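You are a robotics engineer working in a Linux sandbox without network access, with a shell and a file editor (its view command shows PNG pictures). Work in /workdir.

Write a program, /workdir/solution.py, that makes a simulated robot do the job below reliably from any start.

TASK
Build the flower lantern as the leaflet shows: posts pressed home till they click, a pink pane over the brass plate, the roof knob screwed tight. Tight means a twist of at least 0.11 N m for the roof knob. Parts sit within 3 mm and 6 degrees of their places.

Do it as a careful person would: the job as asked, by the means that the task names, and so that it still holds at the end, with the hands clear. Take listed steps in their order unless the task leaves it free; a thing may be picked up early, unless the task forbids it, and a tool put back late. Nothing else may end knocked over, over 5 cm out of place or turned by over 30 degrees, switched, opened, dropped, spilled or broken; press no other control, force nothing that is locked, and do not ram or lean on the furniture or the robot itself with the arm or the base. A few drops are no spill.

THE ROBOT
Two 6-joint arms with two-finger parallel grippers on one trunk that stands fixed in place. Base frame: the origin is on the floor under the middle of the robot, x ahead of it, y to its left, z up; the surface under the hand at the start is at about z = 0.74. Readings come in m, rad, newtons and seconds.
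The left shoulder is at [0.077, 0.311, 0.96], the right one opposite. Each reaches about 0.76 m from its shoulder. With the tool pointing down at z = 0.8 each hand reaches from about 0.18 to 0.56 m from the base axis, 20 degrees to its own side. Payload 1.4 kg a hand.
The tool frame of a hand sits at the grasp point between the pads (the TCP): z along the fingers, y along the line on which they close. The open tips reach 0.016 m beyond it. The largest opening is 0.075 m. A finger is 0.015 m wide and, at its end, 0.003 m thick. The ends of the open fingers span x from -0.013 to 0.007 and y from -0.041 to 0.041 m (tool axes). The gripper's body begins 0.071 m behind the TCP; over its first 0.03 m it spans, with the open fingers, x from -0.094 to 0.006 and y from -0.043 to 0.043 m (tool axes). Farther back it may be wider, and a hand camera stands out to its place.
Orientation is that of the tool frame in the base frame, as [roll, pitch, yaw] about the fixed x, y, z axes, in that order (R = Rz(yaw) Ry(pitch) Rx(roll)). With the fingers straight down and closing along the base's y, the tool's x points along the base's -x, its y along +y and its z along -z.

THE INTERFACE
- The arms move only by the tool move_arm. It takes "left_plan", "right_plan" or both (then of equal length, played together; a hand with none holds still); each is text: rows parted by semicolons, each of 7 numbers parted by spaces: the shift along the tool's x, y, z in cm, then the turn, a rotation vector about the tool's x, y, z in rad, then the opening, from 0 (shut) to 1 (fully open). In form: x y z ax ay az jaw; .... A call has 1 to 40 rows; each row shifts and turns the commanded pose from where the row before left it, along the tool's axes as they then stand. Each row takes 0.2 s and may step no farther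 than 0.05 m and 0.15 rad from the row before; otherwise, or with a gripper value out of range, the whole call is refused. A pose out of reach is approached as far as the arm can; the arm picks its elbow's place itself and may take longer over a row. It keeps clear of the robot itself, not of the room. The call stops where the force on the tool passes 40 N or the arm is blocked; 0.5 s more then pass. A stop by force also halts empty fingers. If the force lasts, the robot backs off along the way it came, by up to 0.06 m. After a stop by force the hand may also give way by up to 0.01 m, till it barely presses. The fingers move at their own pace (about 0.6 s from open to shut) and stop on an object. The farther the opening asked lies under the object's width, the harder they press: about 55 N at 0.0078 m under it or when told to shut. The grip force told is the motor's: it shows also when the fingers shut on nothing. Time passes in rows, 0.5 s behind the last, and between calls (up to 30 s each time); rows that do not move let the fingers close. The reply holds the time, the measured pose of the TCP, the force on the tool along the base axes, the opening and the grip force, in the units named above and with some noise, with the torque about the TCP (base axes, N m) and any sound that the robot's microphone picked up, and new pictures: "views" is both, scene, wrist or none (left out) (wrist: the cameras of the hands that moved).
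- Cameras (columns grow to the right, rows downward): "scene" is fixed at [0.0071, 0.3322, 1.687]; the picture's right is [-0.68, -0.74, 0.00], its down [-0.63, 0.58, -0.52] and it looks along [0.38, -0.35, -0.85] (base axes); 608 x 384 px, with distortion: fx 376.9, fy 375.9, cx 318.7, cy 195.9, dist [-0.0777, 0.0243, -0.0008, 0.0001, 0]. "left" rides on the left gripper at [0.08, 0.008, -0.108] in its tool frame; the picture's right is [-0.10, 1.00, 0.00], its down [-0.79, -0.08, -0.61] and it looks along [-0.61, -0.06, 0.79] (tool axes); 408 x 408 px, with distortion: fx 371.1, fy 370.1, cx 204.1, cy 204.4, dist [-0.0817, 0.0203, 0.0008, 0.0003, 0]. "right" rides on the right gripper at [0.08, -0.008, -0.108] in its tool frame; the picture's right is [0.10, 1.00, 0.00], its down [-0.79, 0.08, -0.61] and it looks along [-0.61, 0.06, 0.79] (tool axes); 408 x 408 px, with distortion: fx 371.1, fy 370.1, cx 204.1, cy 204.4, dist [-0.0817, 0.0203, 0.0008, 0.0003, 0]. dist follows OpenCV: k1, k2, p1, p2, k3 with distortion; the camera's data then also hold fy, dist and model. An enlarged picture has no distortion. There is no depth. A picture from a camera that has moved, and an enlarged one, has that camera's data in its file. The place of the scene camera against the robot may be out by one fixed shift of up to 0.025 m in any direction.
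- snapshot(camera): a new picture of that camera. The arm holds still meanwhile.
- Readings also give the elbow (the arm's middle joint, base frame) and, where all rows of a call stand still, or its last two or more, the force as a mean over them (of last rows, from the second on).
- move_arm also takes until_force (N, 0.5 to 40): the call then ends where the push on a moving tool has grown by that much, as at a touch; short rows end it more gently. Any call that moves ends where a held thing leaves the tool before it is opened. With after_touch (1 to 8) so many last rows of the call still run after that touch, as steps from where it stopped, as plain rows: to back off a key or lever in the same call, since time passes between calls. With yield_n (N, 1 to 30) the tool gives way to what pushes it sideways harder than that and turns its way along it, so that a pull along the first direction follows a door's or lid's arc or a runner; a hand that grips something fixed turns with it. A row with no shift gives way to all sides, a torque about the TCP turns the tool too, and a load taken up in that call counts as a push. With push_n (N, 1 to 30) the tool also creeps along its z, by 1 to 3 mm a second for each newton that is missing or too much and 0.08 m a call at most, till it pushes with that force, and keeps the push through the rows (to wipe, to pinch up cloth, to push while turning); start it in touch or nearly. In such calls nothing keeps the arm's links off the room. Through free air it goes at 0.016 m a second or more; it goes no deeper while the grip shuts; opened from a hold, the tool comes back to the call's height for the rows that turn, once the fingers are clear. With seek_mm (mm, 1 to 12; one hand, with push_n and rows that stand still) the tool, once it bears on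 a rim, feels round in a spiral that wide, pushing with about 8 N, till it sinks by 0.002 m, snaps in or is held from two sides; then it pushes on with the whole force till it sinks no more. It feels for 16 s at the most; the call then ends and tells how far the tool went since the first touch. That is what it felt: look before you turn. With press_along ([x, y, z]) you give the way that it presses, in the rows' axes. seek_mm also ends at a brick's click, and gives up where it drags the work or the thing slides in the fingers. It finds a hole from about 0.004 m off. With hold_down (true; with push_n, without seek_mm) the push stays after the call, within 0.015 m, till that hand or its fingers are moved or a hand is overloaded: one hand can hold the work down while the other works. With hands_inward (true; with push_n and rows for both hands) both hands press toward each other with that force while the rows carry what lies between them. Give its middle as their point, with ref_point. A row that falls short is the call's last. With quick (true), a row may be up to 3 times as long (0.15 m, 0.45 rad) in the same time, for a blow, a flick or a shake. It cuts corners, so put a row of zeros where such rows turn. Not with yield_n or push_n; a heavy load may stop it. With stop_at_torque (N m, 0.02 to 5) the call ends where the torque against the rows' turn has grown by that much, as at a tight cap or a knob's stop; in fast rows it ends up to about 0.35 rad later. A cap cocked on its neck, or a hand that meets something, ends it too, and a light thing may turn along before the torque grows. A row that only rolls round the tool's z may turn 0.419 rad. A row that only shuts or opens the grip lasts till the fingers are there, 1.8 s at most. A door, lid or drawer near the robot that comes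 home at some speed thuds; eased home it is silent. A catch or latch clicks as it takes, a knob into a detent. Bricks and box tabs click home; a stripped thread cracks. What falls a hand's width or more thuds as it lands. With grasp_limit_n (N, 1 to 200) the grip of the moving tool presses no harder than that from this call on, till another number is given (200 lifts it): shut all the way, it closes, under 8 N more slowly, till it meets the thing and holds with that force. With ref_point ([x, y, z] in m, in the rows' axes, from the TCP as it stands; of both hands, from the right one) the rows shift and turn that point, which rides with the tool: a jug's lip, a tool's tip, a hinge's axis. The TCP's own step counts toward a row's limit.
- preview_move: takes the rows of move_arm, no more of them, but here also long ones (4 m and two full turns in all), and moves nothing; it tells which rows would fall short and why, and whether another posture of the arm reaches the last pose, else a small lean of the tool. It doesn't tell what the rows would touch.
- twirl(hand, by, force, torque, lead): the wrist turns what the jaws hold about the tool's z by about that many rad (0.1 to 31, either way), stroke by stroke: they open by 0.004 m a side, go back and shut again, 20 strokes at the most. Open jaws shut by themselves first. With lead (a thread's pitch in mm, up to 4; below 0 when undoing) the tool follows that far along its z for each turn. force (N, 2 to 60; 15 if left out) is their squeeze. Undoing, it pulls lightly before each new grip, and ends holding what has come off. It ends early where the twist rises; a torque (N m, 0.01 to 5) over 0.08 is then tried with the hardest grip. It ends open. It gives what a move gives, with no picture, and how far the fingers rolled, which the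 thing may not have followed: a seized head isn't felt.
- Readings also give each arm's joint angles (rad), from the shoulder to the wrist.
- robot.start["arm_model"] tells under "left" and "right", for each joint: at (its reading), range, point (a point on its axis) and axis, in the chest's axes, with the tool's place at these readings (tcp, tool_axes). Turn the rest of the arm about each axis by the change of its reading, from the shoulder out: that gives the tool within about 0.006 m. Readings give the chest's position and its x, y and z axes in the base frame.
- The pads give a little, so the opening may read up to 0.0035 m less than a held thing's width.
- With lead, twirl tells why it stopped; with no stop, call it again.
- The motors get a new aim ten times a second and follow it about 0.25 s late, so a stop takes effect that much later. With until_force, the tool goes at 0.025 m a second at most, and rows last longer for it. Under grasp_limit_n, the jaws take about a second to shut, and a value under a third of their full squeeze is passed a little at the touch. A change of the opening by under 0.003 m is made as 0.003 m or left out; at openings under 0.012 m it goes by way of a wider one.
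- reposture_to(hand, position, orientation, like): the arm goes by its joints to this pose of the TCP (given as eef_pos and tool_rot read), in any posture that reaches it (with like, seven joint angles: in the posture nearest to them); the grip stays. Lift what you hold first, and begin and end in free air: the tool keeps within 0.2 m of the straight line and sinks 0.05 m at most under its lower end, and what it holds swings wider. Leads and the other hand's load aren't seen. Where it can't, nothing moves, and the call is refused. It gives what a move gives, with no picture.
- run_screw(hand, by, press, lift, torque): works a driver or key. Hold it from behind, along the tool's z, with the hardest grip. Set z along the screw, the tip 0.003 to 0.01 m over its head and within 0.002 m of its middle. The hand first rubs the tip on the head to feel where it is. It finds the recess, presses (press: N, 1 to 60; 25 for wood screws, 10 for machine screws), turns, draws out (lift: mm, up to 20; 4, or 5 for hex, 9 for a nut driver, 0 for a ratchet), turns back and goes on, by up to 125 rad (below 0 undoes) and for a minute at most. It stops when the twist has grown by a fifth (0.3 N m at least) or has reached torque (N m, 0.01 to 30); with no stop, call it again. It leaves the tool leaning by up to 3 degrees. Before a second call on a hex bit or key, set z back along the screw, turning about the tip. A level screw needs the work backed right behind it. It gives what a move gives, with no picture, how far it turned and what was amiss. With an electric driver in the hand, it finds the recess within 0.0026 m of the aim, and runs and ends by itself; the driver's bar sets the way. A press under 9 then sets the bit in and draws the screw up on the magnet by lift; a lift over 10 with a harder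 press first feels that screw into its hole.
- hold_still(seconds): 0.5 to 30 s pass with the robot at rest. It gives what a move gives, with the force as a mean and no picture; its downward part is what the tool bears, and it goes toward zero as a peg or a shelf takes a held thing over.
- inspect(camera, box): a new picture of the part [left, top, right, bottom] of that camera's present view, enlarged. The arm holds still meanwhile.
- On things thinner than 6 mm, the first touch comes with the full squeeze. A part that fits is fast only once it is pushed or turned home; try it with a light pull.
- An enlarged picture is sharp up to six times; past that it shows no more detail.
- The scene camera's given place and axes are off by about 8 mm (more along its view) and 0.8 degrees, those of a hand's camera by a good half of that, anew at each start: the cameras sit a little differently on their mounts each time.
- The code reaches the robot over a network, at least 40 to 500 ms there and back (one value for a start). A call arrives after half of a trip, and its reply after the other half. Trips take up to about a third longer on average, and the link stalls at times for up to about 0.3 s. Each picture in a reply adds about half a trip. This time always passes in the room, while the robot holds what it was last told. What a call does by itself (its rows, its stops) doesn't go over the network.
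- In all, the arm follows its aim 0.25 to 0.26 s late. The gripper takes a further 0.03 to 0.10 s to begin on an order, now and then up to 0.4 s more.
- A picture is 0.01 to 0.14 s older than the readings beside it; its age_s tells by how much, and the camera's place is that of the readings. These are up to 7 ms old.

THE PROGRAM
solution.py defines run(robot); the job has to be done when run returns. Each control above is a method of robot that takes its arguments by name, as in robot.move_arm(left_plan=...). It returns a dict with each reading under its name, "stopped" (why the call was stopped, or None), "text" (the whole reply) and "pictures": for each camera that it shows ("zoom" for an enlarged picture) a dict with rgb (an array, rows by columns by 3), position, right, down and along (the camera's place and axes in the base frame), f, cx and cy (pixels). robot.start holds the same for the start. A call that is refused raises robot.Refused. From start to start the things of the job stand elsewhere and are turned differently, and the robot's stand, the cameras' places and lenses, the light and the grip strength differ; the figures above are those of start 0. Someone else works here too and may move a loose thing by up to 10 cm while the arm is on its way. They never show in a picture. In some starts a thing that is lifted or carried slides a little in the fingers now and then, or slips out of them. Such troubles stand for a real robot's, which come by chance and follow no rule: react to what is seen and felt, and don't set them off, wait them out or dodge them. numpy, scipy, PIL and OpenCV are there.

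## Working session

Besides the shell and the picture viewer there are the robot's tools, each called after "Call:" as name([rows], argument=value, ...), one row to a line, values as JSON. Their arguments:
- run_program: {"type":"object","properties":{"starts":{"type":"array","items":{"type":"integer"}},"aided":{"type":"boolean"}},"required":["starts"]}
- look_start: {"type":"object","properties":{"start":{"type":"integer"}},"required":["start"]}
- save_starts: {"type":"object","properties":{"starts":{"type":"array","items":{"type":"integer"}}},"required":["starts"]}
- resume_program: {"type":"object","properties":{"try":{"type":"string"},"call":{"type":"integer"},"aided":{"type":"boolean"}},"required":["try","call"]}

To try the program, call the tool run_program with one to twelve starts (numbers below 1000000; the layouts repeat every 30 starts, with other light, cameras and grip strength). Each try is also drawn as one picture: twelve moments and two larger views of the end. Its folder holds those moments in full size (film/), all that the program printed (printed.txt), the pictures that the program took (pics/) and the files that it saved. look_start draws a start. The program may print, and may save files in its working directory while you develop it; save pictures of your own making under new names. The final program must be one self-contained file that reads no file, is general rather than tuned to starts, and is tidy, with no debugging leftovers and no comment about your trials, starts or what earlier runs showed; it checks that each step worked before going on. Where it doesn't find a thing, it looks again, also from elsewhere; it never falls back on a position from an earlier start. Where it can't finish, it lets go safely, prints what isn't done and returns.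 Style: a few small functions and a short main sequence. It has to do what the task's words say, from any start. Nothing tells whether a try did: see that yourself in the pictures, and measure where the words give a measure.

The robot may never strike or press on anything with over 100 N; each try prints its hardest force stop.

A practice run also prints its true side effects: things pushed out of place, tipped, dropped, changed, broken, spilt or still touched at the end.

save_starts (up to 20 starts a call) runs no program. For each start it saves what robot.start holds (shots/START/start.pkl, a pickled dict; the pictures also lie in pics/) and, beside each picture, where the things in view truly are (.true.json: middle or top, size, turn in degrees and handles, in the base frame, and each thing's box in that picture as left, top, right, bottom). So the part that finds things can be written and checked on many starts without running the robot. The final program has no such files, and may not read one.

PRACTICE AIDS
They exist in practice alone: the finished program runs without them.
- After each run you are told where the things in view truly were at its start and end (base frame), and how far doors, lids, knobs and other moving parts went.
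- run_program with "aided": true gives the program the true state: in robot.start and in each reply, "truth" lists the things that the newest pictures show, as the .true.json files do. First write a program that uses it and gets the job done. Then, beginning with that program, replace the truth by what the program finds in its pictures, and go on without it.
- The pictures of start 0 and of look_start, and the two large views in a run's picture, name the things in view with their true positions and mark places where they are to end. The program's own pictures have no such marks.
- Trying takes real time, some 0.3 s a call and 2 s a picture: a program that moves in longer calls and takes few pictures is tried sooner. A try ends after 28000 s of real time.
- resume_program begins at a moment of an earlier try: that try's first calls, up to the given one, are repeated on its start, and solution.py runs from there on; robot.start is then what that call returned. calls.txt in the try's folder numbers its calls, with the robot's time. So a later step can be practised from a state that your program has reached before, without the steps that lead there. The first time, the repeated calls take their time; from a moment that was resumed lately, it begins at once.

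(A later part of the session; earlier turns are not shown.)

```bash
cd /workdir; cat src/d_vision.py src/e_grid.py src/f_chain.py
```

```text
# ---------------------------------------------------------------- fitting shapes to pictures

def on_level(T, rays, height=0.0):
    """Where the rays of a camera at pose T meet a level plane."""
    rays = rays @ T[:3, :3].T
    return T[:3, 3] + rays * (T[2, 3] - height) / np.maximum(-rays[:, 2:], 0.05)


class View(Thing):
    """A picture and the pose of its camera, which rides on a hand."""

    def __init__(self, picture, local, holder=None):
        super().__init__(None, local, holder)
        self.hand = [Thing(holder.shape, inv(local), self)] if holder else []
        self.rgb = np.asarray(picture["rgb"], np.float32)
        self.light = self.rgb ** GAMMA
        self.focal = np.array([picture["f"], picture.get("fy", picture["f"])])
        self.centre = np.array([picture["cx"], picture["cy"]])
        self.dist = np.array(picture.get("dist", np.zeros(5)), float)
        self.size = np.array(self.rgb.shape[1::-1])

    def pixels(self, local):
        xy = np.clip(local[..., :2] / np.maximum(local[..., 2:], 1e-3), -1.5, 1.5)
        x, y = xy[..., 0], xy[..., 1]
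        k1, k2, p1, p2 = self.dist[:4]
        r2 = x * x + y * y
        radial = 1 + r2 * (k1 + r2 * k2)
        bent = [x * radial + 2 * p1 * x * y + p2 * (r2 + 2 * x * x), y * radial + 2 * p2 * x * y + p1 * (r2 + 2 * y * y)]
        return np.stack(bent, -1) * self.focal + self.centre

    def project(self, points):
        return self.pixels(apply(inv(self.T), points))

    def rays(self, pixels):
        """Directions of the pixels in the camera's axes."""
        plain = (np.asarray(pixels, float).reshape(-1, 1, 2) - self.centre) / self.focal
        xy = cv2.undistortPoints(plain, np.eye(3), self.dist).reshape(-1, 2)
        return np.c_[xy, np.ones(len(xy))]

    def inside(self, pixels, margin=3):
        return np.all((pixels > margin) & (pixels < self.size - 1 - margin), -1)

    def colours(self, pixels, image=None):
        grid = pixels.reshape(-1, pixels.shape[-2], 2).astype(np.float32)
        values = cv2.remap(self.rgb if image is None else image, grid, None, cv2.INTER_LINEAR,
                           borderMode=cv2.BORDER_REPLICATE)
        return values.reshape(pixels.shape[:-1] + values.shape[2:])

    def clear(self, things=()):
        """A picture that is 1 where neither the hand nor the things hide the level of the mat."""
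        columns, rows = np.meshgrid(*(np.arange(2, size, 4) for size in self.size))
        ground = on_level(self.T, self.rays(np.dstack([columns, rows])), 1 * MM)
        free = ~hidden(self.T[:3, 3], ground, [*self.hand, *things]).reshape(rows.shape)
        return cv2.resize(free.astype(np.float32), tuple(self.size))

    def hue(self, points, weights, others):
        """A weighted sum of the logarithms of red, green and blue at those of the points that are in sight."""
        pixels = self.project(points)
        seen = self.inside(pixels) & ~hidden(self.T[:3, 3], points, [*self.hand, *others])
        return np.log(self.colours(pixels) + 15)[seen] @ weights

    def visible(self, thing, others):
        """Indices of the thing's edge pieces that this camera should see."""
        shape, T, eye = thing.shape, thing.T, self.T[:3, 3]
        toward = unit(apply(inv(T), eye) - shape.middle)
        a, b = (toward * shape.face1).sum(1), (toward * shape.face2).sum(1)
        facing = np.select([shape.kind == OUTLINE, shape.kind == CORNER],
                           [a * b < 0, np.minimum(a, b) > 0.05], np.maximum(a, b) > 0)
        points = apply(T, shape.middle)
        ahead = (points - eye) @ self.T[:3, 2] > 0.03
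        index = np.flatnonzero(facing & ahead & self.inside(self.project(points)))
        for end in (-0.7, 0.7):
            ends = apply(T, shape.middle[index] + end * shape.half[index])
            index = index[~hidden(eye, ends, [*self.hand, *others])] if len(index) else index
        return index


class Edges:
    """The edges that a picture shows near the places where a thing's edge pieces are expected."""

    def __init__(self, view, thing, others, radius):
        index = view.visible(thing, others)
        shape = thing.shape
        a, b = (view.project(apply(thing.T, shape.middle[index] + s * shape.half[index])) for s in (-1, 1))
        long_enough = np.linalg.norm(b - a, axis=1) > 1.5
        self.view, self.thing, self.radius, self.index = view, thing, radius, index[long_enough]
        self.points, half = shape.middle[self.index], (b - a)[long_enough] / 2
        self.ruling = shape.kind[self.index] == RULING
        self.normal = unit(half[:, ::-1] * [-1, 1])
        self.origin = view.project(apply(thing.T, self.points))
        self.weight = np.minimum(1, np.linalg.norm(half, axis=1) / 3)
        self.miss = np.full(len(self.index), np.inf)
        if len(self.index):
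            self.search(half, radius)

    def search(self, half, radius):
        across = np.arange(-radius - 3, radius + 3.1, 0.5)
        along = np.linspace(-0.7, 0.7, 5)
        grid = (self.origin[:, None, None] + along[:, None, None] * half[:, None, None]
                + across[:, None] * self.normal[:, None, None])
        profile = self.view.colours(grid, self.view.light).mean(1)
        level = GAMMA * (gaussian_filter1d(profile.mean(2), 4, axis=1) + 25 ** GAMMA)
        step = np.linalg.norm(gaussian_filter1d(profile, 1.3, axis=1, order=1), axis=2)
        ridge = -5 * gaussian_filter1d(profile.mean(2), 2.2, axis=1, order=2)
        response = np.where(self.ruling[:, None], ridge, step)
        left, top, right = response[:, :-2], response[:, 1:-1], response[:, 2:]
        peak = (top > left) & (top >= right) & (np.abs(across[1:-1]) <= radius)
        strength = np.where(peak, top / level[:, 1:-1], 0)
        place = across[1:-1] + 0.25 * (right - left) / np.maximum(2 * top - left - right, 1e-6)
        best = np.argsort(-strength, 1)[:, :4]
        self.places = np.take_along_axis(place, best, 1)
        self.sure = np.clip((np.take_along_axis(strength, best, 1) - 0.015) / 0.05, 0, 1)

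    def equations(self, scale):
        """Rows, misses and weights of the pieces for a small motion of the thing in the board's frame."""
        view, world = self.view, apply(self.thing.T, self.points)
        local = apply(inv(view.T), world)
        offset = ((view.pixels(local) - self.origin) * self.normal).sum(1)
        misses = self.places - offset[:, None]
        votes = self.sure / (1 + (misses / scale) ** 2) ** 2
        pick = np.arange(len(votes)), votes.argmax(1)
        self.miss = np.where(self.sure[pick] > 0.1, misses[pick], np.inf)
        gain = self.normal * view.focal / local[:, 2:]
        push = np.c_[gain, -(gain * local[:, :2]).sum(1) / local[:, 2]] @ view.T[:3, :3].T
        return np.c_[push, np.cross(world, push)], misses[pick], votes[pick] * self.weight


class Fit:
    """Adjusts poses till things lie on the pictures' edges.

    `free` maps each thing or camera that may move to how far it may be off: six deviations or their covariance.
    """

    def __init__(self, free, others=()):
        self.nodes, self.others, self.edges = list(free), others, []
        self.expected = [node.local.copy() for node in free]
        self.prior = block_diag(*(np.linalg.inv(doubt) if doubt.ndim > 1 else np.diag(doubt ** -2)
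                                  for doubt in free.values()))

    def refine(self, views, things, radii, anchors=()):
        """Looks for the things' edges within each radius in turn; the anchors are in their places already."""
        others = list(dict.fromkeys([*things, *anchors, *self.others]))
        for radius in radii:
            found = [Edges(view, thing, others, min(radius, 3) if thing in anchors else radius)
                     for view in views for thing in [*things, *anchors]]
            self.edges = [edges for edges in found if len(edges.index)]
            for narrowing in np.geomspace(0.7, 0.2, 5):
                self.improve(narrowing)
        return self

    def undo(self):
        for node, local in zip(self.nodes, self.expected):
            node.local = local

    def improve(self, narrowing):
        astray = np.concatenate([step_of(inv(local) @ node.local) for node, local in zip(self.nodes, self.expected)])
        H, g = self.prior, -self.prior @ astray
        for edges in self.edges:
            scale = max(0.7, narrowing * edges.radius)
            rows, misses, weights = edges.equations(scale)
            J = np.zeros((len(rows), len(g)))
            for i, node in enumerate(self.nodes):
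                sign = (node in edges.thing.chain()) - (node in edges.view.chain())
                R, p = node.T[:3, :3], node.T[:3, 3]
                J[:, 6 * i:6 * i + 6] = sign * np.c_[rows[:, :3] @ R, (rows[:, 3:] - np.cross(p, rows[:, :3])) @ R]
            weights = weights / max(1.0, scale) ** 2
            H, g = H + J.T @ (weights[:, None] * J), g + J.T @ (weights * misses)
        self.covariance = np.linalg.inv(H)
        for node, step in zip(self.nodes, (self.covariance @ g).reshape(-1, 6)):
            node.local = node.local @ nudge(step)

    def doubt(self, node):
        i = 6 * self.nodes.index(node)
        return self.covariance[i:i + 6, i:i + 6]

    def support(self, *things):
        """How many of the things' pieces lie on an edge, and how many were looked for."""
        hits = [np.abs(edges.miss) < 1 for edges in self.edges if edges.thing in things]
        return sum(int(hit.sum()) for hit in hits), sum(len(hit) for hit in hits)

    def share(self, *things):
        hits, sought = self.support(*things)
        return hits / (sought + 3)


def ruled_lines(view):
    """Pixels on the mat's thin pale lines, and the way that the line runs at each."""
    grey = np.log(view.rgb.mean(2) + 20)
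    thin = cv2.morphologyEx(cv2.GaussianBlur(grey, (0, 0), 0.7), cv2.MORPH_TOPHAT, np.ones((7, 7)))
    ground = cv2.medianBlur(view.rgb.astype(np.uint8), 9).astype(np.float32)
    dull = (np.ptp(ground, axis=2) < 0.25 * ground.max(2)) & (ground.max(2) > 30) & (ground.max(2) < 200)
    gx, gy = (cv2.Sobel(thin, cv2.CV_32F, *order) for order in ((1, 0), (0, 1)))
    xx, yy, xy = (cv2.GaussianBlur(a, (0, 0), 2) for a in (gx * gx, gy * gy, gx * gy))
    straight = np.hypot(xx - yy, 2 * xy) > 0.6 * (xx + yy)
    rows, columns = np.nonzero((thin > 0.08) & dull & straight & (view.clear() > 0.5))
    across = 0.5 * np.arctan2(2 * xy, xx - yy)[rows, columns]
    return np.c_[columns, rows], np.c_[-np.sin(across), np.cos(across)]


def pose_over_grid(view):
    """The camera's pose from the mat's lines alone, up to whole squares: first from a small patch, then from all."""
    pixels, ways = ruled_lines(view)
    if len(pixels) < 400:
        return None
    T, rays = view.T, view.rays(pixels)
    points = on_level(T, rays)
    axis = np.abs(on_level(T, view.rays(pixels + ways)) - points)[:, :2].argmin(1)
    pick, distance = (np.arange(len(axis)), axis), np.linalg.norm(points - np.median(points, 0), axis=1)
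    waves = np.exp(2j * np.pi * (points[pick] - GRID_START[axis]) / GRID - (distance / 0.05) ** 2)
    T = moved(T, [*(-np.angle(waves[axis == i].sum()) / (2 * np.pi) * GRID for i in (0, 1)), 0])
    for radius in np.geomspace(0.04, 0.4, 16):
        points = on_level(T, rays)
        reach, miss = points - T[:3, 3], wrap(GRID_START[axis] - points[pick], GRID)
        normal = np.eye(3)[axis] - np.outer(reach[pick] / reach[:, 2], EZ)
        J = np.c_[normal, np.cross(reach, normal)]
        weight = np.exp(-(distance / radius) ** 2) / (1 + (miss / 0.003) ** 2) ** 2 / 0.005 ** 2
        step = np.linalg.solve(J.T @ (weight[:, None] * J) + np.diag(spread([30, 30, 8], 2) ** -2), J.T @ (weight * miss))
        T = pose(T[:3, 3] + step[:3], turn(step[3:]) @ T[:3, :3])
    return T


def edge_field(view, blur=1.5, things=()):
    """Per pixel, how surely an edge passes, as a vector at twice its normal's angle, and whether the view is free.

    The mat's lines are left out.
    """
    image = cv2.GaussianBlur(np.log(cv2.morphologyEx(view.rgb, cv2.MORPH_OPEN, np.ones((4, 4))) + 25), (0, 0), 0.8)
    gx, gy = (cv2.Sobel(image, cv2.CV_32F, *order, scale=1 / 8) for order in ((1, 0), (0, 1)))
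    xx, yy, xy = (cv2.GaussianBlur(a.sum(2), (0, 0), blur) for a in (gx * gx, gy * gy, gx * gy))
    return np.dstack([(xx - yy) / (xx + yy + 0.002), 2 * xy / (xx + yy + 0.002), cv2.erode(view.clear(things), np.ones((7, 7)))])


def edge_scores(view, field, shape, T, shifts, most):
    """For the shape at pose T plus each shift: its pieces' summed agreement with the field, and their number."""
    index = np.flatnonzero(shape.kind != RULING)
    index = np.random.default_rng(0).permutation(index)[:most]
    points = apply(T, shape.middle[index]) + shifts[:, None]
    toward = view.T[:3, 3] - points
    a, b = ((toward * (face[index] @ T[:3, :3].T)).sum(2) for face in (shape.face1, shape.face2))
    facing = np.select([shape.kind[index] == OUTLINE, shape.kind[index] == CORNER],
                       [a * b < 0, np.minimum(a, b) > 0], np.maximum(a, b) > 0)
    place, piece = np.nonzero(facing)
    pixels = view.project(points[place, piece])
    way = unit(view.project(points[place, piece] + shape.half[index[piece]] @ T[:3, :3].T) - pixels)
    values = field[tuple(np.clip(pixels.round().astype(int), 0, view.size - 1).T[::-1])]
    counted = view.inside(pixels) * values[:, 2]
    agreeing = values[:, 0] * (way[:, 1] ** 2 - way[:, 0] ** 2) - 2 * values[:, 1] * way[:, 0] * way[:, 1]
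    return np.array([np.bincount(place, weights, len(shifts)) for weights in (counted * agreeing, counted)])


# ---------------------------------------------------------------- the arms

JOINTS, OPEN = [0, 1, 3, 4, 5, 6], 0.075


def hand_pose(position, yaw, tilt):
    """Fingers down, then tilted forward about the closing line, then turned about the vertical."""
    return pose(position, turn(yaw * EZ) @ turn(-tilt * EY) @ np.diag([-1.0, 1, -1]))


class Chain:
    """The joints of one arm, in the robot's frame."""

    def __init__(self, start, side):
        model = start["arm_model"][side]
        chest = pose(start["chest position"], Rotation.from_matrix(np.transpose(start["chest axes"])).as_matrix())
        self.zero, self.range = np.array(model["at"])[JOINTS], np.array(model["range"])[JOINTS]
        self.points = apply(chest, np.array(model["point"])[JOINTS])
        self.axes = unit(np.array(model["axis"])[JOINTS] @ chest[:3, :3].T)
        self.tool = chest @ pose(model["tcp"], Rotation.from_matrix(np.transpose(model["tool_axes"])).as_matrix())
        self.usable = self.range + [0.05, -0.05]
        self.usable[2, 0] = 0.48

    def forward(self, angles):
        """The tool's pose, and a point on each joint's axis with that axis."""
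        R, shift, points, axes = np.eye(3), np.zeros(3), np.empty((6, 3)), np.empty((6, 3))
        for i, angle in enumerate(angles - self.zero):
            points[i], axes[i] = R @ self.points[i] + shift, R @ self.axes[i]
            R = R @ turn(self.axes[i] * angle)
            shift = points[i] - R @ self.points[i]
        return pose(shift, R) @ self.tool, points, axes

    def solve(self, goal, errors=0):
        """Joint angles, well inside their ranges, for a pose of the tool, and how far they fall short of it."""
        toward = goal[:2, 3] - 0.17 * goal[:2, 2] - 0.04 * goal[:2, 0] - self.points[0, :2]
        angles = np.array([np.arctan2(toward[1], toward[0]) * self.axes[0, 2], 0.6, 1.4, 0.8, 1.57, 0])
        for _ in range(25):
            T, points, axes = self.forward(angles + errors)
            miss = np.r_[goal[:3, 3] - T[:3, 3], 0.2 * cv2.Rodrigues(goal[:3, :3] @ T[:3, :3].T)[0].ravel()]
            if np.linalg.norm(miss) < 0.3 * MM:
                break
            J = np.c_[np.cross(axes, T[:3, 3] - points), 0.2 * axes].T
            step = J.T @ np.linalg.solve(J @ J.T + 2e-5 * np.eye(6), miss)
            before, angles = angles, np.clip(angles + step * min(1, 0.7 / np.abs(step).max()), *self.usable.T)
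            if np.abs(angles - before).max() < 2e-4:
                break
        return angles, np.linalg.norm(miss)


class Calibration:
    """A Kalman filter for where the tool truly is on the board, given the motors' readings.

    Its state: the joints' zero errors (6), their play (6), the sag of three joints under the arm's weight (3),
    an offset of the tool (6) and an offset of the board (6).
    """
    PLAY = np.array([0.12, 0.08, 0.08, 0.15, 0.25, 0.25]) * DEG

    def __init__(self, chain, board):
        self.chain, self.board, self.state = chain, board, np.zeros(27)
        self.P = np.diag(np.r_[np.array([0.6, 0.8, 0.8, 2, 2, 3.5]) * DEG, self.PLAY, [1 * DEG] * 3,
                               spread(1.5, 0.5), spread([150, 250, 10], [0.2, 0.2, 3])] ** 2)

    def errors(self, angles, state):
        """How far the joints truly stand from their readings."""
        T, points, axes = self.chain.forward(angles)
        weights = np.array([points[1] + points[2], points[2] + points[3], points[4] + T[:3, 3]]) / 2
        load = [np.cross(weights[i:] - points[i + 1], -EZ).sum(0) @ axes[i + 1] for i in range(3)]
        return state[:6] + state[6:12] + np.r_[0, 1.3 * state[12:15] * load, 0, 0]

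    def predict(self, angles, reading, state=None):
        state = self.state if state is None else state
        true, read = (self.chain.forward(a)[0] for a in (angles + self.errors(angles, state), angles))
        return nudge(state[21:]) @ self.board @ true @ inv(read) @ reading @ nudge(state[15:21])

    @property
    def robot_on_board(self):
        return nudge(self.state[21:]) @ self.board

    def slopes(self, angles, reading):
        back = inv(self.predict(angles, reading))
        return np.array([step_of(back @ self.predict(angles, reading, self.state + 1e-5 * one))
                         for one in np.eye(27)]).T / 1e-5

    def covariance(self, angles, reading):
        H = self.slopes(angles, reading)
        return H @ self.P @ H.T + np.diag(spread(0.15, 0.04) ** 2)

    def adopt_board(self, other):
        self.state[21:] = other.state[21:]
        self.P[21:, 21:] = other.P[21:, 21:] + np.diag(spread(2, 0.2) ** 2)

    def travelled(self, change):
        kept = np.ones(27)
        kept[6:12] = np.exp(-np.abs(change) / (1.0 * DEG) - 0.05)
        self.state, self.P = self.state * kept, self.P * np.outer(kept, kept)
        self.P[6:12, 6:12] += np.diag(self.PLAY ** 2 * (1 - kept[6:12] ** 2))

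    def learn(self, angles, reading, seen, doubt):
        """Takes over a pose of the tool, with its covariance, that was fitted with this filter's as the prior."""
        before = self.state
        for _ in range(2):
            H = self.slopes(angles, reading)
            gain = self.P @ H.T @ np.linalg.inv(H @ self.P @ H.T + np.diag(spread(0.15, 0.04) ** 2))
            miss = step_of(inv(self.predict(angles, reading)) @ seen)
            self.state = before + gain @ (miss + H @ (self.state - before))
        kept = np.eye(27) - gain @ H
        self.P = kept @ self.P @ kept.T + gain @ (doubt + np.diag(spread(0.15, 0.04) ** 2)) @ gain.T
```

```bash
cd /workdir; cat src/g_arm.py src/h_parts.py src/i_world.py
```

```text
def camera_pose(picture):
    axes = np.c_[picture["right"], picture["down"], picture["along"]]
    return pose(picture["position"], Rotation.from_matrix(axes).as_matrix())


class Arm(Thing):
    """One arm. As a thing it is the hand, at its best known pose on the board."""

    def __init__(self, robot, side):
        super().__init__(None, np.eye(4), name=side)
        self.robot, self.side, self.sign = robot, side, 1 if side == "left" else -1
        self.joints = Chain(robot.start, side)
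        self.calibration = Calibration(self.joints, upright(-0.47, 0, -0.748))
        self.angles, self.jaw, self.held = np.array(robot.start[side + "_joint angles"])[JOINTS], OPEN, None
        self.home, self.located = hand_pose([0.25, self.sign * 0.42, 0.99], 0, 0), False
        self.read(robot.start)
        self.mount = inv(self.reading) @ camera_pose(robot.start["pictures"][side])

    def read(self, reply):
        side, angles = self.side, np.array(reply[self.side + "_joint angles"])[JOINTS]
        self.calibration.travelled(angles - self.angles)
        self.reply, self.angles = reply, angles
        self.reading = pose(reply[side + "_eef_pos"], Rotation.from_euler("xyz", reply[side + "_tool_rot"]).as_matrix())
        self.force, self.opening = np.array(reply[side + "_wrist_force"]), reply[side + "_opening"]
        self.shape = hand_shape(self.opening)
        self.local = self.calibration.predict(self.angles, self.reading)
        self.errors = self.calibration.errors(self.angles, self.calibration.state)

    def posture(self, T):
        """The joints' readings for a pose of the hand on the board, and how far the arm falls short of it."""
        return self.joints.solve(inv(self.calibration.robot_on_board) @ T, self.errors)

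    @property
    def shoulder(self):
        return apply(self.calibration.robot_on_board, self.joints.points[0])

    def reading_for(self, T):
        """What the motors have to read for the hand to be truly at that pose."""
        reading = self.reading @ inv(self.local) @ T
        return reading @ inv(self.calibration.predict(self.posture(T)[0], reading)) @ T

    def rows(self, start, end, stride=0.03, swing=0.11):
        shift, rotation = end[:3, 3] - start[:3, 3], turn_vector(inv(start) @ end)
        n = int(np.ceil(max(np.linalg.norm(shift) / stride, np.linalg.norm(rotation) / swing, 1e-3)))
        return [np.r_[100 * shift / n @ start[:3, :3] @ turn(rotation * i / n), rotation / n, self.jaw / OPEN]
                for i in range(n)]

    def still(self, count=1):
        return [np.r_[np.zeros(6), self.jaw / OPEN]] * count

    def send(self, rows, **options):
        """Plays the rows; returns why they were stopped, if they were."""
        for first in range(0, len(rows), 40):
            plan = "; ".join(" ".join(f"{value:.5f}" for value in row) for row in rows[first:first + 40])
            self.read(self.robot.move_arm(**{self.side + "_plan": plan}, **options))
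            if self.held and any(sound in str(self.reply.get("heard")) for sound in ("snap", "click")):
                self.held.clicked = True
            if self.held and self.jaw == 0 and self.dropped():
                raise Lost(f"the {self.held.name} slipped out of the fingers")
            if self.reply["stopped"]:
                break
        return self.reply["stopped"]

    def dropped(self):
        return "left the tool" in (self.reply["stopped"] or "") or self.opening < self.held.width - 8 * MM

    def go_by_readings(self, *readings, stride=0.03, **options):
        legs = zip((self.reading, *readings), readings)
        return self.send([row for leg in legs for row in self.rows(*leg, stride)] + self.still(), **options)

    def go(self, *goals, **options):
        return self.go_by_readings(*map(self.reading_for, goals), **options)

    def steer(self, goal, points=np.zeros((1, 3)), within=0.4 * MM):
        """Small corrections till the readings put the hand at the goal, as judged at points that ride with it."""
        for slack in np.linspace(1, 2, 9):
            off = apply(self.T, points) - apply(goal, points)
            miss = step_of(inv(self.T) @ goal)
            if (np.abs(off) < slack * within * np.array([1, 1, 2.5])).all() and np.linalg.norm(miss[3:]) < slack * DEG:
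                return
            self.go_by_readings(self.reading @ nudge(0.7 * miss))

    def grip(self, opening, **options):
        self.jaw = min(opening, OPEN)
        return self.send(self.still(), **options)

    def picture(self):
        return self.robot.snapshot(camera=self.side)["pictures"][self.side]

    def view(self):
        return View(self.picture(), self.mount, self)

    def close_views(self, view, points, half=68):
        """Enlarged pictures round those of the points that the view shows."""
        pixels = view.project(points)
        middles = np.clip(pixels[view.inside(pixels, 0)], half, view.size - half).astype(int)
        boxes = [[int(edge) for edge in (*(middle - half), *(middle + half))] for middle in middles]
        return [View(self.robot.inspect(camera=self.side, box=box)["pictures"]["zoom"], self.mount, self) for box in boxes]

    def doubt(self):
        return self.calibration.covariance(self.angles, self.reading)

    def learn(self, fit):
        self.calibration.learn(self.angles, self.reading, self.local, fit.doubt(self))

    def fit_mount(self, picture):
        """Finds how the camera sits on the hand from the outline of the open fingers; tells whether it did."""
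        dimmed, fingers, tried = {**picture, "rgb": np.clip(picture["rgb"], 25, 80)}, Thing(finger_outline(), np.eye(4)), []
        for ahead in (0, -8, 8, -16, 16, -24, 24):
            view = View(dimmed, self.mount @ pose(ahead * MM * EZ))
            fit = Fit({view: spread(4, 0.4)}).refine([view], [fingers], (32, 12, 4, 2))
            tried.append((fit.share(fingers), view.local))
        share, mount = max(tried, key=lambda entry: entry[0])
        self.mount = mount if share > 0.7 else self.mount
        return share > 0.7


# ---------------------------------------------------------------- the parts

BROWN, PINK, BRASS = np.array([[1, -1.5, 0.5], [1, -1, 0], [0, 1, -1]])
TILTS = (10, 0, 20, 30, -10, 40, -20, 50, -30, 60, 70)


def hold(tilt, height, x=0, y=0, yaw=0, reach=7):
    """The hand's pose on a part, with the fingertips reaching beyond a point of it (mm and degrees)."""
    return hand_pose(np.array([x, y, height]) * MM, yaw * DEG, tilt * DEG) @ pose((reach - 16) * MM * EZ)


def holds(places, tilts=TILTS):
    """Holds at each tilt and place: how low on the part the fingertips come, then x, y and yaw."""
    return [hold(tilt, lowest + 7 * (np.cos(tilt * DEG) + abs(np.sin(tilt * DEG))), *place)
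            for tilt in tilts for lowest, *place in places]


def tipping_holds(height):
    """Holds with which a part can be laid down or stood up."""
    return [hold(tilt, height, reach=reach) for reach in (8, 4)
            for tilt in (-40, 50, -50, 40, -130, 140, -140, 130, -80, 100, -170)]


class Part(Thing):
    """A part of the kit. It looks the same after each of `turns` equal turns about its upright.

    It is `width` wide between the fingers, and its `foot` points go into its seat first (mm).
    """

    def __init__(self, name, shape, turns, width, holds, tipping=(), foot=((0, 0, 0),), local=None, tint=None):
        super().__init__(shape, local, name=name)
        self.turns, self.width, self.foot = turns, width * MM, np.array(foot) * MM
        self.holds, self.tipping, self.tint, self.clicked = holds, list(tipping), tint, False
        self.centre = shape.middle.mean(0)

    def turned(self, T):
        return [T @ upright(0, 0, 0, 2 * np.pi * k / self.turns) for k in range(self.turns)]

    def nearest_turn(self, T):
        """Of the poses that look like T, the one that the part is turned most like."""
        yaw = yaw_of(inv(T) @ self.T)
        return T @ upright(0, 0, 0, yaw if self.turns > 4 else yaw - wrap(yaw, 2 * np.pi / self.turns))

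    def tipped(self, degrees):
        """Its pose when it is tipped over by that much, resting on a level with its middle over the origin."""
        T = pose(R=turn(degrees * DEG * EY))
        points = apply(T, self.shape.middle)
        return moved(T, -np.r_[np.mean([points.min(0), points.max(0)], 0)[:2], points[:, 2].min()])

    def doubt(self, shift, lean, twist):
        """The covariance of its pose if it may have shifted along the board's axes, leant and turned (mm, degrees)."""
        idle = self.turns > 4 and abs(self.T[2, 2]) > 0.8
        J = block_diag(*[self.T[:3, :3].T] * 2) * spread(shift, [lean, lean, 0.01 if idle else twist])
        return J @ J.T

    def hand_to(self, holder):
        self.local, self.holder = inv(holder.T) @ self.T if holder else self.T, holder


class Seat(Thing):
    """A part's place, on another part or on the board, into which it goes down by `depth` (mm).

    The hand should come to it turned by `swing` from the way that its arm points.
    """

    def __init__(self, local, holder=None, depth=0, swing=0):
        super().__init__(None, local, holder)
        self.depth, self.swing = depth * MM, swing


def kit():
    posts = [Part("post", post_shape(), 4, 20, holds([[56], [42], [72]]), tipping_holds(64),
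                  local=upright(0.06, 0.15 + 0.06 * k)) for k in range(4)]
    panes = [Part("pane", pane_shape(), 2, 3, holds([[70, -8], [58, -18], [78], [82, 10]]),
                  foot=[[38, 0, 0], [-38, 0, 0]], local=upright(0.043, -0.15 - 0.06 * k)) for k in range(4)]
    base = Part("base", base_shape(), 1, 56, holds([[25.5, 0, 0, yaw] for yaw in (0, 30, -30, 60, -60)]), local=np.eye(4))
    cup = Part("cup", cup_shape(), 24, 44, holds([[8]]), tipping_holds(10))
    candle = Part("candle", candle_shape(), 24, 36, holds([[21]]), tipping_holds(30))
    frame = Part("frame", frame_shape(), 4, 29, holds([[2, 0, 46.4], [2, 0, -46.4]]), foot=[[45, 45, 0], [45, -45, 0]])
    roof = Part("roof", roof_shape(), 4, 28, holds([[44, 0, 0, yaw] for yaw in (0, 30, -30)]))
    knob = Part("knob", knob_shape(), 24, 28, holds([[10]]), tipping_holds(18), tint=BROWN)
    return posts, panes, [base, cup, candle, frame, roof, knob]


def on_mat(points):
    return (np.abs(np.asarray(points)[..., :2] - MAT_MIDDLE) < MAT_HALF).all(-1)


def at_rest(shape, T):
    """The pose in which a shape, laid down at the level pose T, rests on the mat, on the table or across the step."""
    points = apply(T, shape.middle)
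    low = points[points[:, 2] < points[:, 2].min() + 8 * MM]
    middle = points.mean(0)
    share = np.linspace(0.1, 1, 19)[:, None, None]
    level = low[low[:, 2] < low[:, 2].min() + 0.5 * MM]
    low = np.r_[low, (level.mean(0) + share * (level - level.mean(0))).reshape(-1, 3)]
    rise = np.where(on_mat(low), 0, -MAT_THICK) - low[:, 2]
    slope_x, slope_y, lift = linprog([0, 0, 1], np.c_[middle[:2] - low[:, :2], -np.ones(len(low))], -rise,
                                     bounds=[(-0.45, 0.45)] * 2 + [(None, None)]).x
    pivot = pose([*middle[:2], level[0, 2]])
    return moved(pivot @ pose(R=turn([slope_y, -slope_x, 0])) @ inv(pivot) @ T, lift * EZ)


# ---------------------------------------------------------------- knowing where things are

class World:
    """What is known of the board, the parts and the arms."""

    def __init__(self, robot):
        self.board, self.room = Thing(board_shape(), np.eye(4), name="board"), Thing(room_shape(), np.eye(4))
        self.stand = Thing(stand_shape(), np.eye(4))
        self.arms = [Arm(robot, "left"), Arm(robot, "right")]
        self.posts, self.panes, self.loose = kit()
        self.base, self.cup, self.candle, self.frame, self.roof, self.knob = self.loose

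    def things(self, *but):
        parts = [part for part in self.posts + self.panes + self.loose if part.local is not None]
        return [thing for thing in [self.board, *parts] if thing not in but]

    def place_over_grid(self, arm, view, doubt):
        """Places the hand by the mat's lines; of the whole squares that may be, it takes those that suit the picture."""
        expected, over_grid = arm.local, pose_over_grid(view)
        if over_grid is None:
            return False
        first = over_grid @ inv(arm.mount)
        shifts = np.array([[i, j, 0] for i in range(-7, 8) for j in range(-18, 19)]) * GRID
        astray = step_of(inv(expected) @ first) + np.c_[shifts @ expected[:3, :3], np.zeros_like(shifts)]
        strain = (astray @ np.linalg.inv(doubt + np.diag(spread(2, 0.5) ** 2)) * astray).sum(1)
        shifts, arm.local = shifts[strain < min(strain.min() + 16, 50)], first
        lead, marks = 50 if len(shifts) > 30 else 25, self.things()
        if len(shifts) > 5:
            field = edge_field(view)
            agreeing, counted = sum(edge_scores(view, field, mark.shape, mark.T, -shifts, 1500) for mark in marks)
            shifts = shifts[np.argsort(0.3 * counted - agreeing)[:5]]
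        tried = []
        for shift in shifts:
            arm.local = moved(first, shift)
            hits, sought = Fit({arm: spread(8, 2)}, self.things()).refine([view], marks, (4, 2.5)).support(*marks)
            tried.append((hits - 0.4 * sought, arm.local))
        tried.sort(key=lambda entry: -entry[0])
        rivals = [score + lead for score, T in tried if np.linalg.norm(T[:3, 3] - tried[0][1][:3, 3]) > 0.01]
        found = bool(tried) and tried[0][0] > max([20] + rivals)
        arm.local = tried[0][1] if found else expected
        return found

    def look(self, arm, parts=None, close=None, radius=12, view=None):
        """Takes a picture, and enlarged ones of the foot of `close`, and fits the hand and the given parts to them.

        `parts` maps each to how far it may be off. The fit's `anchored` tells whether the board was seen.
        """
        view, parts, doubt = view or arm.view(), parts or {}, arm.doubt()
        sought = [thing for thing in self.things() if any(node in parts for node in thing.chain())]
        fit = Fit({arm: doubt} | parts, self.things())
        fit.anchored = (np.diag(doubt) < spread(3, 0.9) ** 2).all() or self.place_over_grid(arm, view, doubt)
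        if fit.anchored:
            fit.refine([view], [self.board], (8, 4, 2))
            fit.anchored = fit.support(self.board)[0] >= 12 and fit.share(self.board) > 0.4
        if not fit.anchored:
            fit.undo()
        anchors = [self.board] * int(fit.anchored)
        if parts:
            fit.refine([view], sought, np.geomspace(radius, 2.5, 3), anchors)
        closer = arm.close_views(view, apply(close.T, close.foot)) if close else []
        if closer:
            fit.refine([view, *closer], [*sought, *anchors], (5, 3))
        if fit.anchored or self.base in parts and fit.share(self.base) > 0.4:
            arm.learn(fit)
        fit.view = view
        return fit

    def stands_out(self, views, part):
        """A bonus, from -0.15 to 0.15, for as much of the part as has more of its tint than the ground round it."""
        if part.tint is None:
            return 0
        middle, others, tinted = apply(part.T, part.centre), self.things(part), [0.0]
        for view in views:
            disc = part.width / 2 * ROUND @ view.T[:3, :2].T
            around = view.hue(middle + 1.5 * disc, part.tint, others)
            if len(around) > 8:
                inside = view.hue(middle + np.r_[0.45 * disc, 0.8 * disc], part.tint, others)
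                tinted += list(np.clip((inside - np.median(around)) / 0.12, 0, 1))
        return 0.3 * (np.mean(tinted) - 0.5)

    def settle(self, views, part, guesses):
        """Fits the part from each guess (pose, doubt, search radius, handicap); keeps the best and returns its score."""
        tried = []
        for part.local, doubt, radius, handicap in guesses:
            fit = Fit({part: doubt}, self.things()).refine(views, [part], np.geomspace(radius, 2.5, 3))
            tried.append((fit.share(part) + self.stands_out(views, part) - handicap, part.local))
        score, part.local = max(tried, key=lambda entry: entry[0])
        return score

    def find_board(self):
        """Each hand looks over the middle of the table till it knows where it is on the board."""
        knowing = None
        for arm in self.arms:
            arm.go_by_readings(arm.home)
        for across, yaw in ((0.1, 0), (0.04, -12), (0.2, 0), (0.06, 15)):
            for arm in self.arms:
                if arm.located:
                    continue
                arm.go_by_readings(hand_pose([0.28, arm.sign * across, 0.98], arm.sign * yaw * DEG, -5 * DEG))
                picture = arm.picture()
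                if knowing:
                    arm.calibration.adopt_board(knowing.calibration)
                    arm.read(arm.reply)
                arm.located = arm.fit_mount(picture) and self.look(arm, view=View(picture, arm.mount, arm)).anchored
                knowing = arm if arm.located else knowing
                arm.go_by_readings(arm.home)
        if not all(arm.located for arm in self.arms):
            raise Trouble("the work board was not found")
```

```bash
cd /workdir; cat src/k_plan.py src/l_find.py
```

```text
# ---------------------------------------------------------------- planning

GAP = 16 * MM


def between(a, b, share):
    return pose(a[:3, 3] + share * (b[:3, 3] - a[:3, 3]), a[:3, :3] @ turn(share * turn_vector(inv(a) @ b)))


def span(a, b):
    """How far the hand's parts move, roughly, between two poses."""
    return math.dist(a[:3, 3], b[:3, 3]) + 0.12 * math.acos(max(-1, min(1, (np.vdot(a[:3, :3], b[:3, :3]) - 1) / 2)))


def heading(T):
    return np.arctan2(-T[0, 1], T[1, 1])


def bearing(arm, T):
    toward = T[:2, 3] - arm.shoulder[:2]
    return np.arctan2(toward[1], toward[0])


def swing_of(arm, T):
    """How far the hand is turned from the way that its arm points."""
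    return wrap(heading(T) - bearing(arm, T), 2 * np.pi)


def room(world, T, opening, but=(), load=None):
    """The room round the hand at pose T, and round the points of its load (given in the hand's frame)."""
    points, radii = HAND_BALLS[:, :3] + np.outer(HAND_BALLS[:, 4], EY * opening / 2), HAND_BALLS[:, 3]
    if load is not None:
        points, radii = np.r_[points, load], np.r_[radii, np.zeros(len(load))]
    return clearance(apply(T, points), radii, [world.room, *world.things(*but)])


def within_reach(world, arm, T, slack=0.3 * MM):
    """Whether the arm gets its hand to that pose with its forearm clear of things."""
    if np.linalg.norm(T[:3, 3] - arm.shoulder) > 0.8:
        return False
    angles, short = arm.posture(T)
    reading, joints, _ = arm.joints.forward(angles)
    forearm = apply(arm.calibration.robot_on_board, np.linspace(joints[2], joints[3], 8))
    return (short < slack and reading[0, 3] > 0.205
            and clearance(apply(reading, HAND_BALLS[-1:, :3]), HAND_BALLS[-1:, 3], [world.stand]) > -slack
            and clearance(forearm, np.full(8, 0.05), world.things(arm.held)) > 0)


def approach(world, arm, T, opening, part, part_pose):
    """The pose from which the hand goes in to T, or to which it draws back, clear of the part; or None."""
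    ghost = Thing(part.shape, part_pose)
    points = HAND_BALLS[:, :3] + np.outer(HAND_BALLS[:, 4], EY * part.width / 4)
    for way in (-T[:3, 2], unit(EZ - T[:3, 2]), EZ):
        for length in np.arange(0, 0.111, 0.01):
            back = moved(T, length * way)
            if room(world, back, opening, [part]) < min(1.2 * MM + 0.08 * length, 5 * MM):
                break
            if length >= 0.03 and clearance(apply(back, points), HAND_BALLS[:, 3], [ghost]) > 9 * MM:
                if within_reach(world, arm, back):
                    return back
                break
    return None


def stance(world, arm, part, seat, grasp):
    """Of the part's turns on the seat, the handiest in which the arm can hold it there and lift it out; or None."""
    options = [T for T in part.turned(seat.T) if (T @ grasp)[2, 2] < -0.3 and abs((T @ grasp)[2, 1]) < 0.35]
    for T in sorted(options, key=lambda T: abs(swing_of(arm, T @ grasp) - seat.swing)):
        hand = T @ grasp
        if (abs(swing_of(arm, hand)) < 2.5
                and all(room(world, hand, part.width + gap, [part]) > 1.2 * MM for gap in (GAP, 0))
                and all(within_reach(world, arm, moved(hand, rise * EZ)) for rise in (seat.depth + 8 * MM, 0))
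                and approach(world, arm, hand, part.width + GAP, part, T) is not None):
            return T
    return None


def vacant(world, place, half, but=()):
    """Whether a square of the mat is free of things."""
    ticks = np.linspace(-half, half, 2 + int(half / 0.005))
    points = np.array([[place[0] + x, place[1] + y, z * MM] for x in ticks for y in ticks for z in (2, 9)])
    return clearance(points, np.zeros(len(points)), world.things(*but)) > 0


def free_places(world, part, near, apart):
    """Places on the mat with room for a hand round the part, the nearest to a point first."""
    half, found = np.abs(part.shape.middle[:, :2]).max(), []
    grid = [np.array([x, y]) for x in np.arange(-0.165, 0.07, 0.02) for y in np.arange(-0.34, 0.35, 0.01)]
    for place in sorted(grid, key=lambda place: np.linalg.norm(place - near[:2])):
        if (on_mat(place + half * SQUARE).all() and all(math.dist(place, other) > apart for other in found)
                and vacant(world, place, max(half + 0.01, 0.047), [part])):
            found.append(place)
    return found


def rests(world, part):
    """Seats on which the part can be put down between the arms, to be taken anew or to be righted step by step."""
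    places = free_places(world, part, apply(world.arms[0].calibration.robot_on_board, [0.34, 0, 0]), 0.05)
    places = sorted(places, key=lambda place: math.dist(place, world.base.T[:2, 3]) < 0.18)[:16]
    poses = [upright(*place) for place in places]
    if part.tipping and lean_of(part.T) > 45 * DEG:
        poses += [upright(*place, 0, yaw * np.pi / 4) @ part.tipped(90) for place in places[:12] for yaw in range(8)]
    if part.tipping and lean_of(part.T) > 135 * DEG:
        poses += [upright(*place) @ part.tipped(180) for place in places]
    return [Seat(T) for T in poses]


def next_move(world, part, seat, rise, last_holds):
    """The arm, its hold, the seat and the part's pose there for the first of the fewest moves to the seat."""
    start, stops = Seat(part.T, depth=rise / MM), rests(world, part)
    middle = (part.T[1, 3] + seat.T[1, 3]) / 2
    arms = sorted(world.arms, key=lambda arm: abs(arm.shoulder[1] - middle))
    grasps = last_holds + [grasp for grasp in part.holds + part.tipping if not any(grasp is g for g in last_holds)]

    @cache
    def held_at(place, arm, index):
        return stance(world, arm, part, place, grasps[index])

    @cache
    def move(source, target):
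        for index in range(len(last_holds if target is seat else grasps)):
            for arm in arms:
                known, other = (target, source) if target is seat else (source, target)
                if held_at(known, arm, index) is not None and held_at(other, arm, index) is not None:
                    shift = inv(start.T) @ held_at(source, arm, index)
                    return arm, shift @ grasps[index], target, held_at(target, arm, index) @ inv(shift)
        return None

    if move(start, seat):
        return move(start, seat)
    first_moves, queue = {}, [start]
    for source in queue:
        for stop in stops:
            if stop not in first_moves and move(source, stop):
                first_moves[stop] = first_moves.get(source) or move(source, stop)
                queue.append(stop)
                if move(stop, seat):
                    return first_moves[stop]
    raise NoWay(f"no arm can bring the {part.name} to its place")


def choose_site(world):
    """A place for the base that both arms reach, and at which the right hand can turn the knob from straight above."""
    x, shoulder = MAT_MIDDLE[0] - MAT_HALF[0] + 0.07, world.arms[1].shoulder
    first = shoulder[1] + np.sqrt(max(0.35 ** 2 - (x - shoulder[0]) ** 2, 0.1 ** 2))
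    places = [(x, y) for y in np.arange(first, min(first - MM, shoulder[1] + 0.14), -0.01)]
    movable = [world.base, world.cup, world.candle, world.knob]
    free = [place for half in (0.11, 0.095, 0.08) for place in places if vacant(world, place, half, movable)]
    return Seat(upright(*(free + places)[0]))


def route(world, arm, goal):
    """Poses that take the hand and its load to the goal, round everything known."""
    start, opening = arm.T, max(arm.jaw, arm.opening)
    but = [thing for thing in world.things() if arm in thing.chain()]
    load = np.concatenate([apply(inv(start) @ thing.T, thing.shape.middle) for thing in but]) if but else None
    ends = [(end, room(world, end, opening, but, load)) for end in (start, goal)]

    def exits(end):
        inward = unit((arm.shoulder - end[:3, 3]) * [1, 1, 0])
        sideways = [0 * EX, 0.05 * inward, 0.11 * inward, -0.08 * EX, -0.16 * EX, 0.07 * EY, -0.07 * EY]
        return [moved(end, up * EZ + shift) for up in (0, 0.03, 0.06, 0.1, 0.14, 0.18, 0.22) for shift in sideways]

    leaving, arriving, middle = exits(start), exits(goal), (start[1, 3] + goal[1, 3]) / 2
    hubs = [hand_pose([arm.shoulder[0] + ahead, middle, z], np.arctan2(middle - arm.shoulder[1], ahead), 0.2)
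            for ahead, z in ((0.28, 0.2), (0.28, 0.26))]
    paths = sorted(([start, a, *hub, b, goal] for a in leaving for b in arriving for hub in ([], hubs[:1], hubs[1:])),
                   key=lambda path: sum(map(span, path, path[1:])))

    def free(a, b, margin):
        poses = [between(a, b, share) for share in np.linspace(0, 1, int(span(a, b) / 0.015) + 2)[:0:-1]]
        needed = (min(margin, *(least - MM + 14 * margin * span(T, end) for end, least in ends)) for T in poses)
        return (all(room(world, T, opening, but, load) > need for T, need in zip(poses, needed))
                and all(within_reach(world, arm, T, 5 * MM) for T in poses[::2]))

    for margin in (14 * MM, 8 * MM, 4 * MM):
        tested = {}
        for path in paths:
            legs = list(zip(path, path[1:]))
            for a, b in [legs[0], legs[-1], *legs[1:-1]]:
                if (id(a), id(b)) not in tested:
                    tested[id(a), id(b)] = free(a, b, margin)
                if not tested[id(a), id(b)]:
                    break
            else:
                return [b for a, b in legs if span(a, b) > 0.1 * MM]
    raise NoWay(f"the {arm.side} arm found no free way")


# ---------------------------------------------------------------- finding the parts

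# Places from which to look: the hand's x, y and z on the board, and its heading.
LOOKOUTS = [(-0.06, 0.1, 0.21, 0), (-0.06, 0.3, 0.21, 0), (-0.14, 0.38, 0.22, 0), (-0.21, 0.3, 0.23, 0),
            (-0.14, 0.2, 0.22, 0), (-0.21, 0.1, 0.23, 0), (-0.14, 0.01, 0.22, 0)]
MORE_LOOKOUTS = [(-0.02, 0.02, 0.17, 0), (-0.02, 0.2, 0.17, 0), (-0.1, 0.42, 0.2, -25), (-0.18, 0.3, 0.18, -30),
                 (-0.18, 0.1, 0.18, 30)]


def travel(world, arm, goal):
    """Takes the hand to the goal, with the other arm out of the way."""
    for other in world.arms:
        home = other.calibration.robot_on_board @ other.home
        if other is not arm and span(other.T, home) > 0.05:
            other.go(*route(world, other, home))
    if arm.go(*route(world, arm, goal)):
        raise Trouble(f"the {arm.side} arm was stopped on its way")


def look_round(world, lookouts):
    """Pictures from those lookouts, on either side of the board, that a hand can get to."""
    views = []
    for side in (1, -1):
        for x, y, z, yaw in lookouts:
            arm = min(world.arms, key=lambda arm: abs(arm.shoulder[1] - side * (y + 0.1)))
            poses = (hand_pose([x, side * y, z + up], side * yaw * DEG, tilt * DEG) for up in (0, 0.04) for tilt in range(0, 30, 5))
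            goal = next((T for T in poses if within_reach(world, arm, T) and room(world, T, OPEN) > 0.02), None)
            with suppress(NoWay):
                if goal is not None:
                    arm.jaw = OPEN
                    travel(world, arm, goal)
                    view = world.look(arm).view
                    view.local, view.holder = view.T, None
                    views.append(view)
    return views


def likely_poses(world, views, part, posture, count):
    """The poses in that posture, anywhere on and round the mat, that best explain the pictures' edges, with scores."""
    points = apply(posture, part.shape.middle)
    turns, size = part.turns if abs(posture[2, 2]) > 0.8 else 1, np.abs(points[:, :2]).max(0)
    step, known = 0.007 if size.max() > 0.04 else 0.004, world.things(part)
    yaws = [0] if turns > 4 else np.arange(0, 2 * np.pi / turns, 0.007 / size.max())
    grid = np.dstack(np.meshgrid(np.arange(-0.236, 0.19, step), np.arange(-0.48, 0.48, step), [0.0])).reshape(-1, 3)
    for rim in 0.7 * size.min() * np.c_[np.r_[ROUND[::3], [[0, 0]]], np.zeros(9)]:
        grid = grid[np.min([gaps(grid + rim + 0.012 * EZ, thing) for thing in known], 0) > 0]
    grid[:, 2] = -MAT_THICK * np.clip((np.abs(grid[:, :2] - MAT_MIDDLE) - MAT_HALF).max(1) / 0.02 + 0.3, 0, 1)
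    totals = np.zeros((len(yaws), 2, len(grid)))
    for view in views:
        field = edge_field(view, step / 0.0027, known)
        seen = np.flatnonzero(view.inside(view.project(grid + points.mean(0)), -20))
        for total, yaw in zip(totals, yaws):
            total[:, seen] += edge_scores(view, field, part.shape, upright(0, 0, 0, yaw) @ posture, grid[seen], 150)
    scores, found = totals[:, 0] / (totals[:, 1] + 20), []
    for _ in range(count):
        which, where = np.unravel_index(scores.argmax(), scores.shape)
        found.append((scores[which, where], upright(*grid[where, :2], 0, yaws[which]) @ posture))
        scores[:, np.linalg.norm(grid - grid[where], axis=1) < 0.02] = -1
    return found


def resting(part, T, handicap=0):
    """Guesses for a part that has come to rest near the level pose T."""
    part.local = T
    return [(at_rest(part.shape, moved(T, shift)), part.doubt([4, 4, 1], 3, 5), 10, handicap)
            for shift in 6 * MM * np.array([0 * EX, EX, -EX, EY, -EY])]


def locate(world, views, part):
    """Gives the part the pose that the pictures bear out best, upright if that will do; returns how good that is."""
    tried, part.holder = [], None
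    for tip in (0, 90) if part.tipping and part.shape.radius > 0.04 else (0,):
        if not any(score > 1.15 for score, _ in tried):
            for score, T in likely_poses(world, views, part, part.tipped(tip), 4):
                tried.append((score + world.settle(views, part, resting(part, T, 0.1 * (tip > 0))), part.local))
    score, part.local = max(tried, key=lambda entry: entry[0])
    if part.tipping and part.shape.radius <= 0.04:
        x, y, _ = apply(part.T, part.centre)
        postures = [part.tipped(180)] + [upright(0, 0, 0, k * np.pi / 6) @ part.tipped(90) for k in range(12)]
        guesses = [(part.local, part.doubt([1, 1, 1], 1, 1), 4, 0)]
        world.settle(views, part, guesses + [guess for T in postures for guess in resting(part, moved(T, [x, y, 0]), 0.15)])
    return score
```

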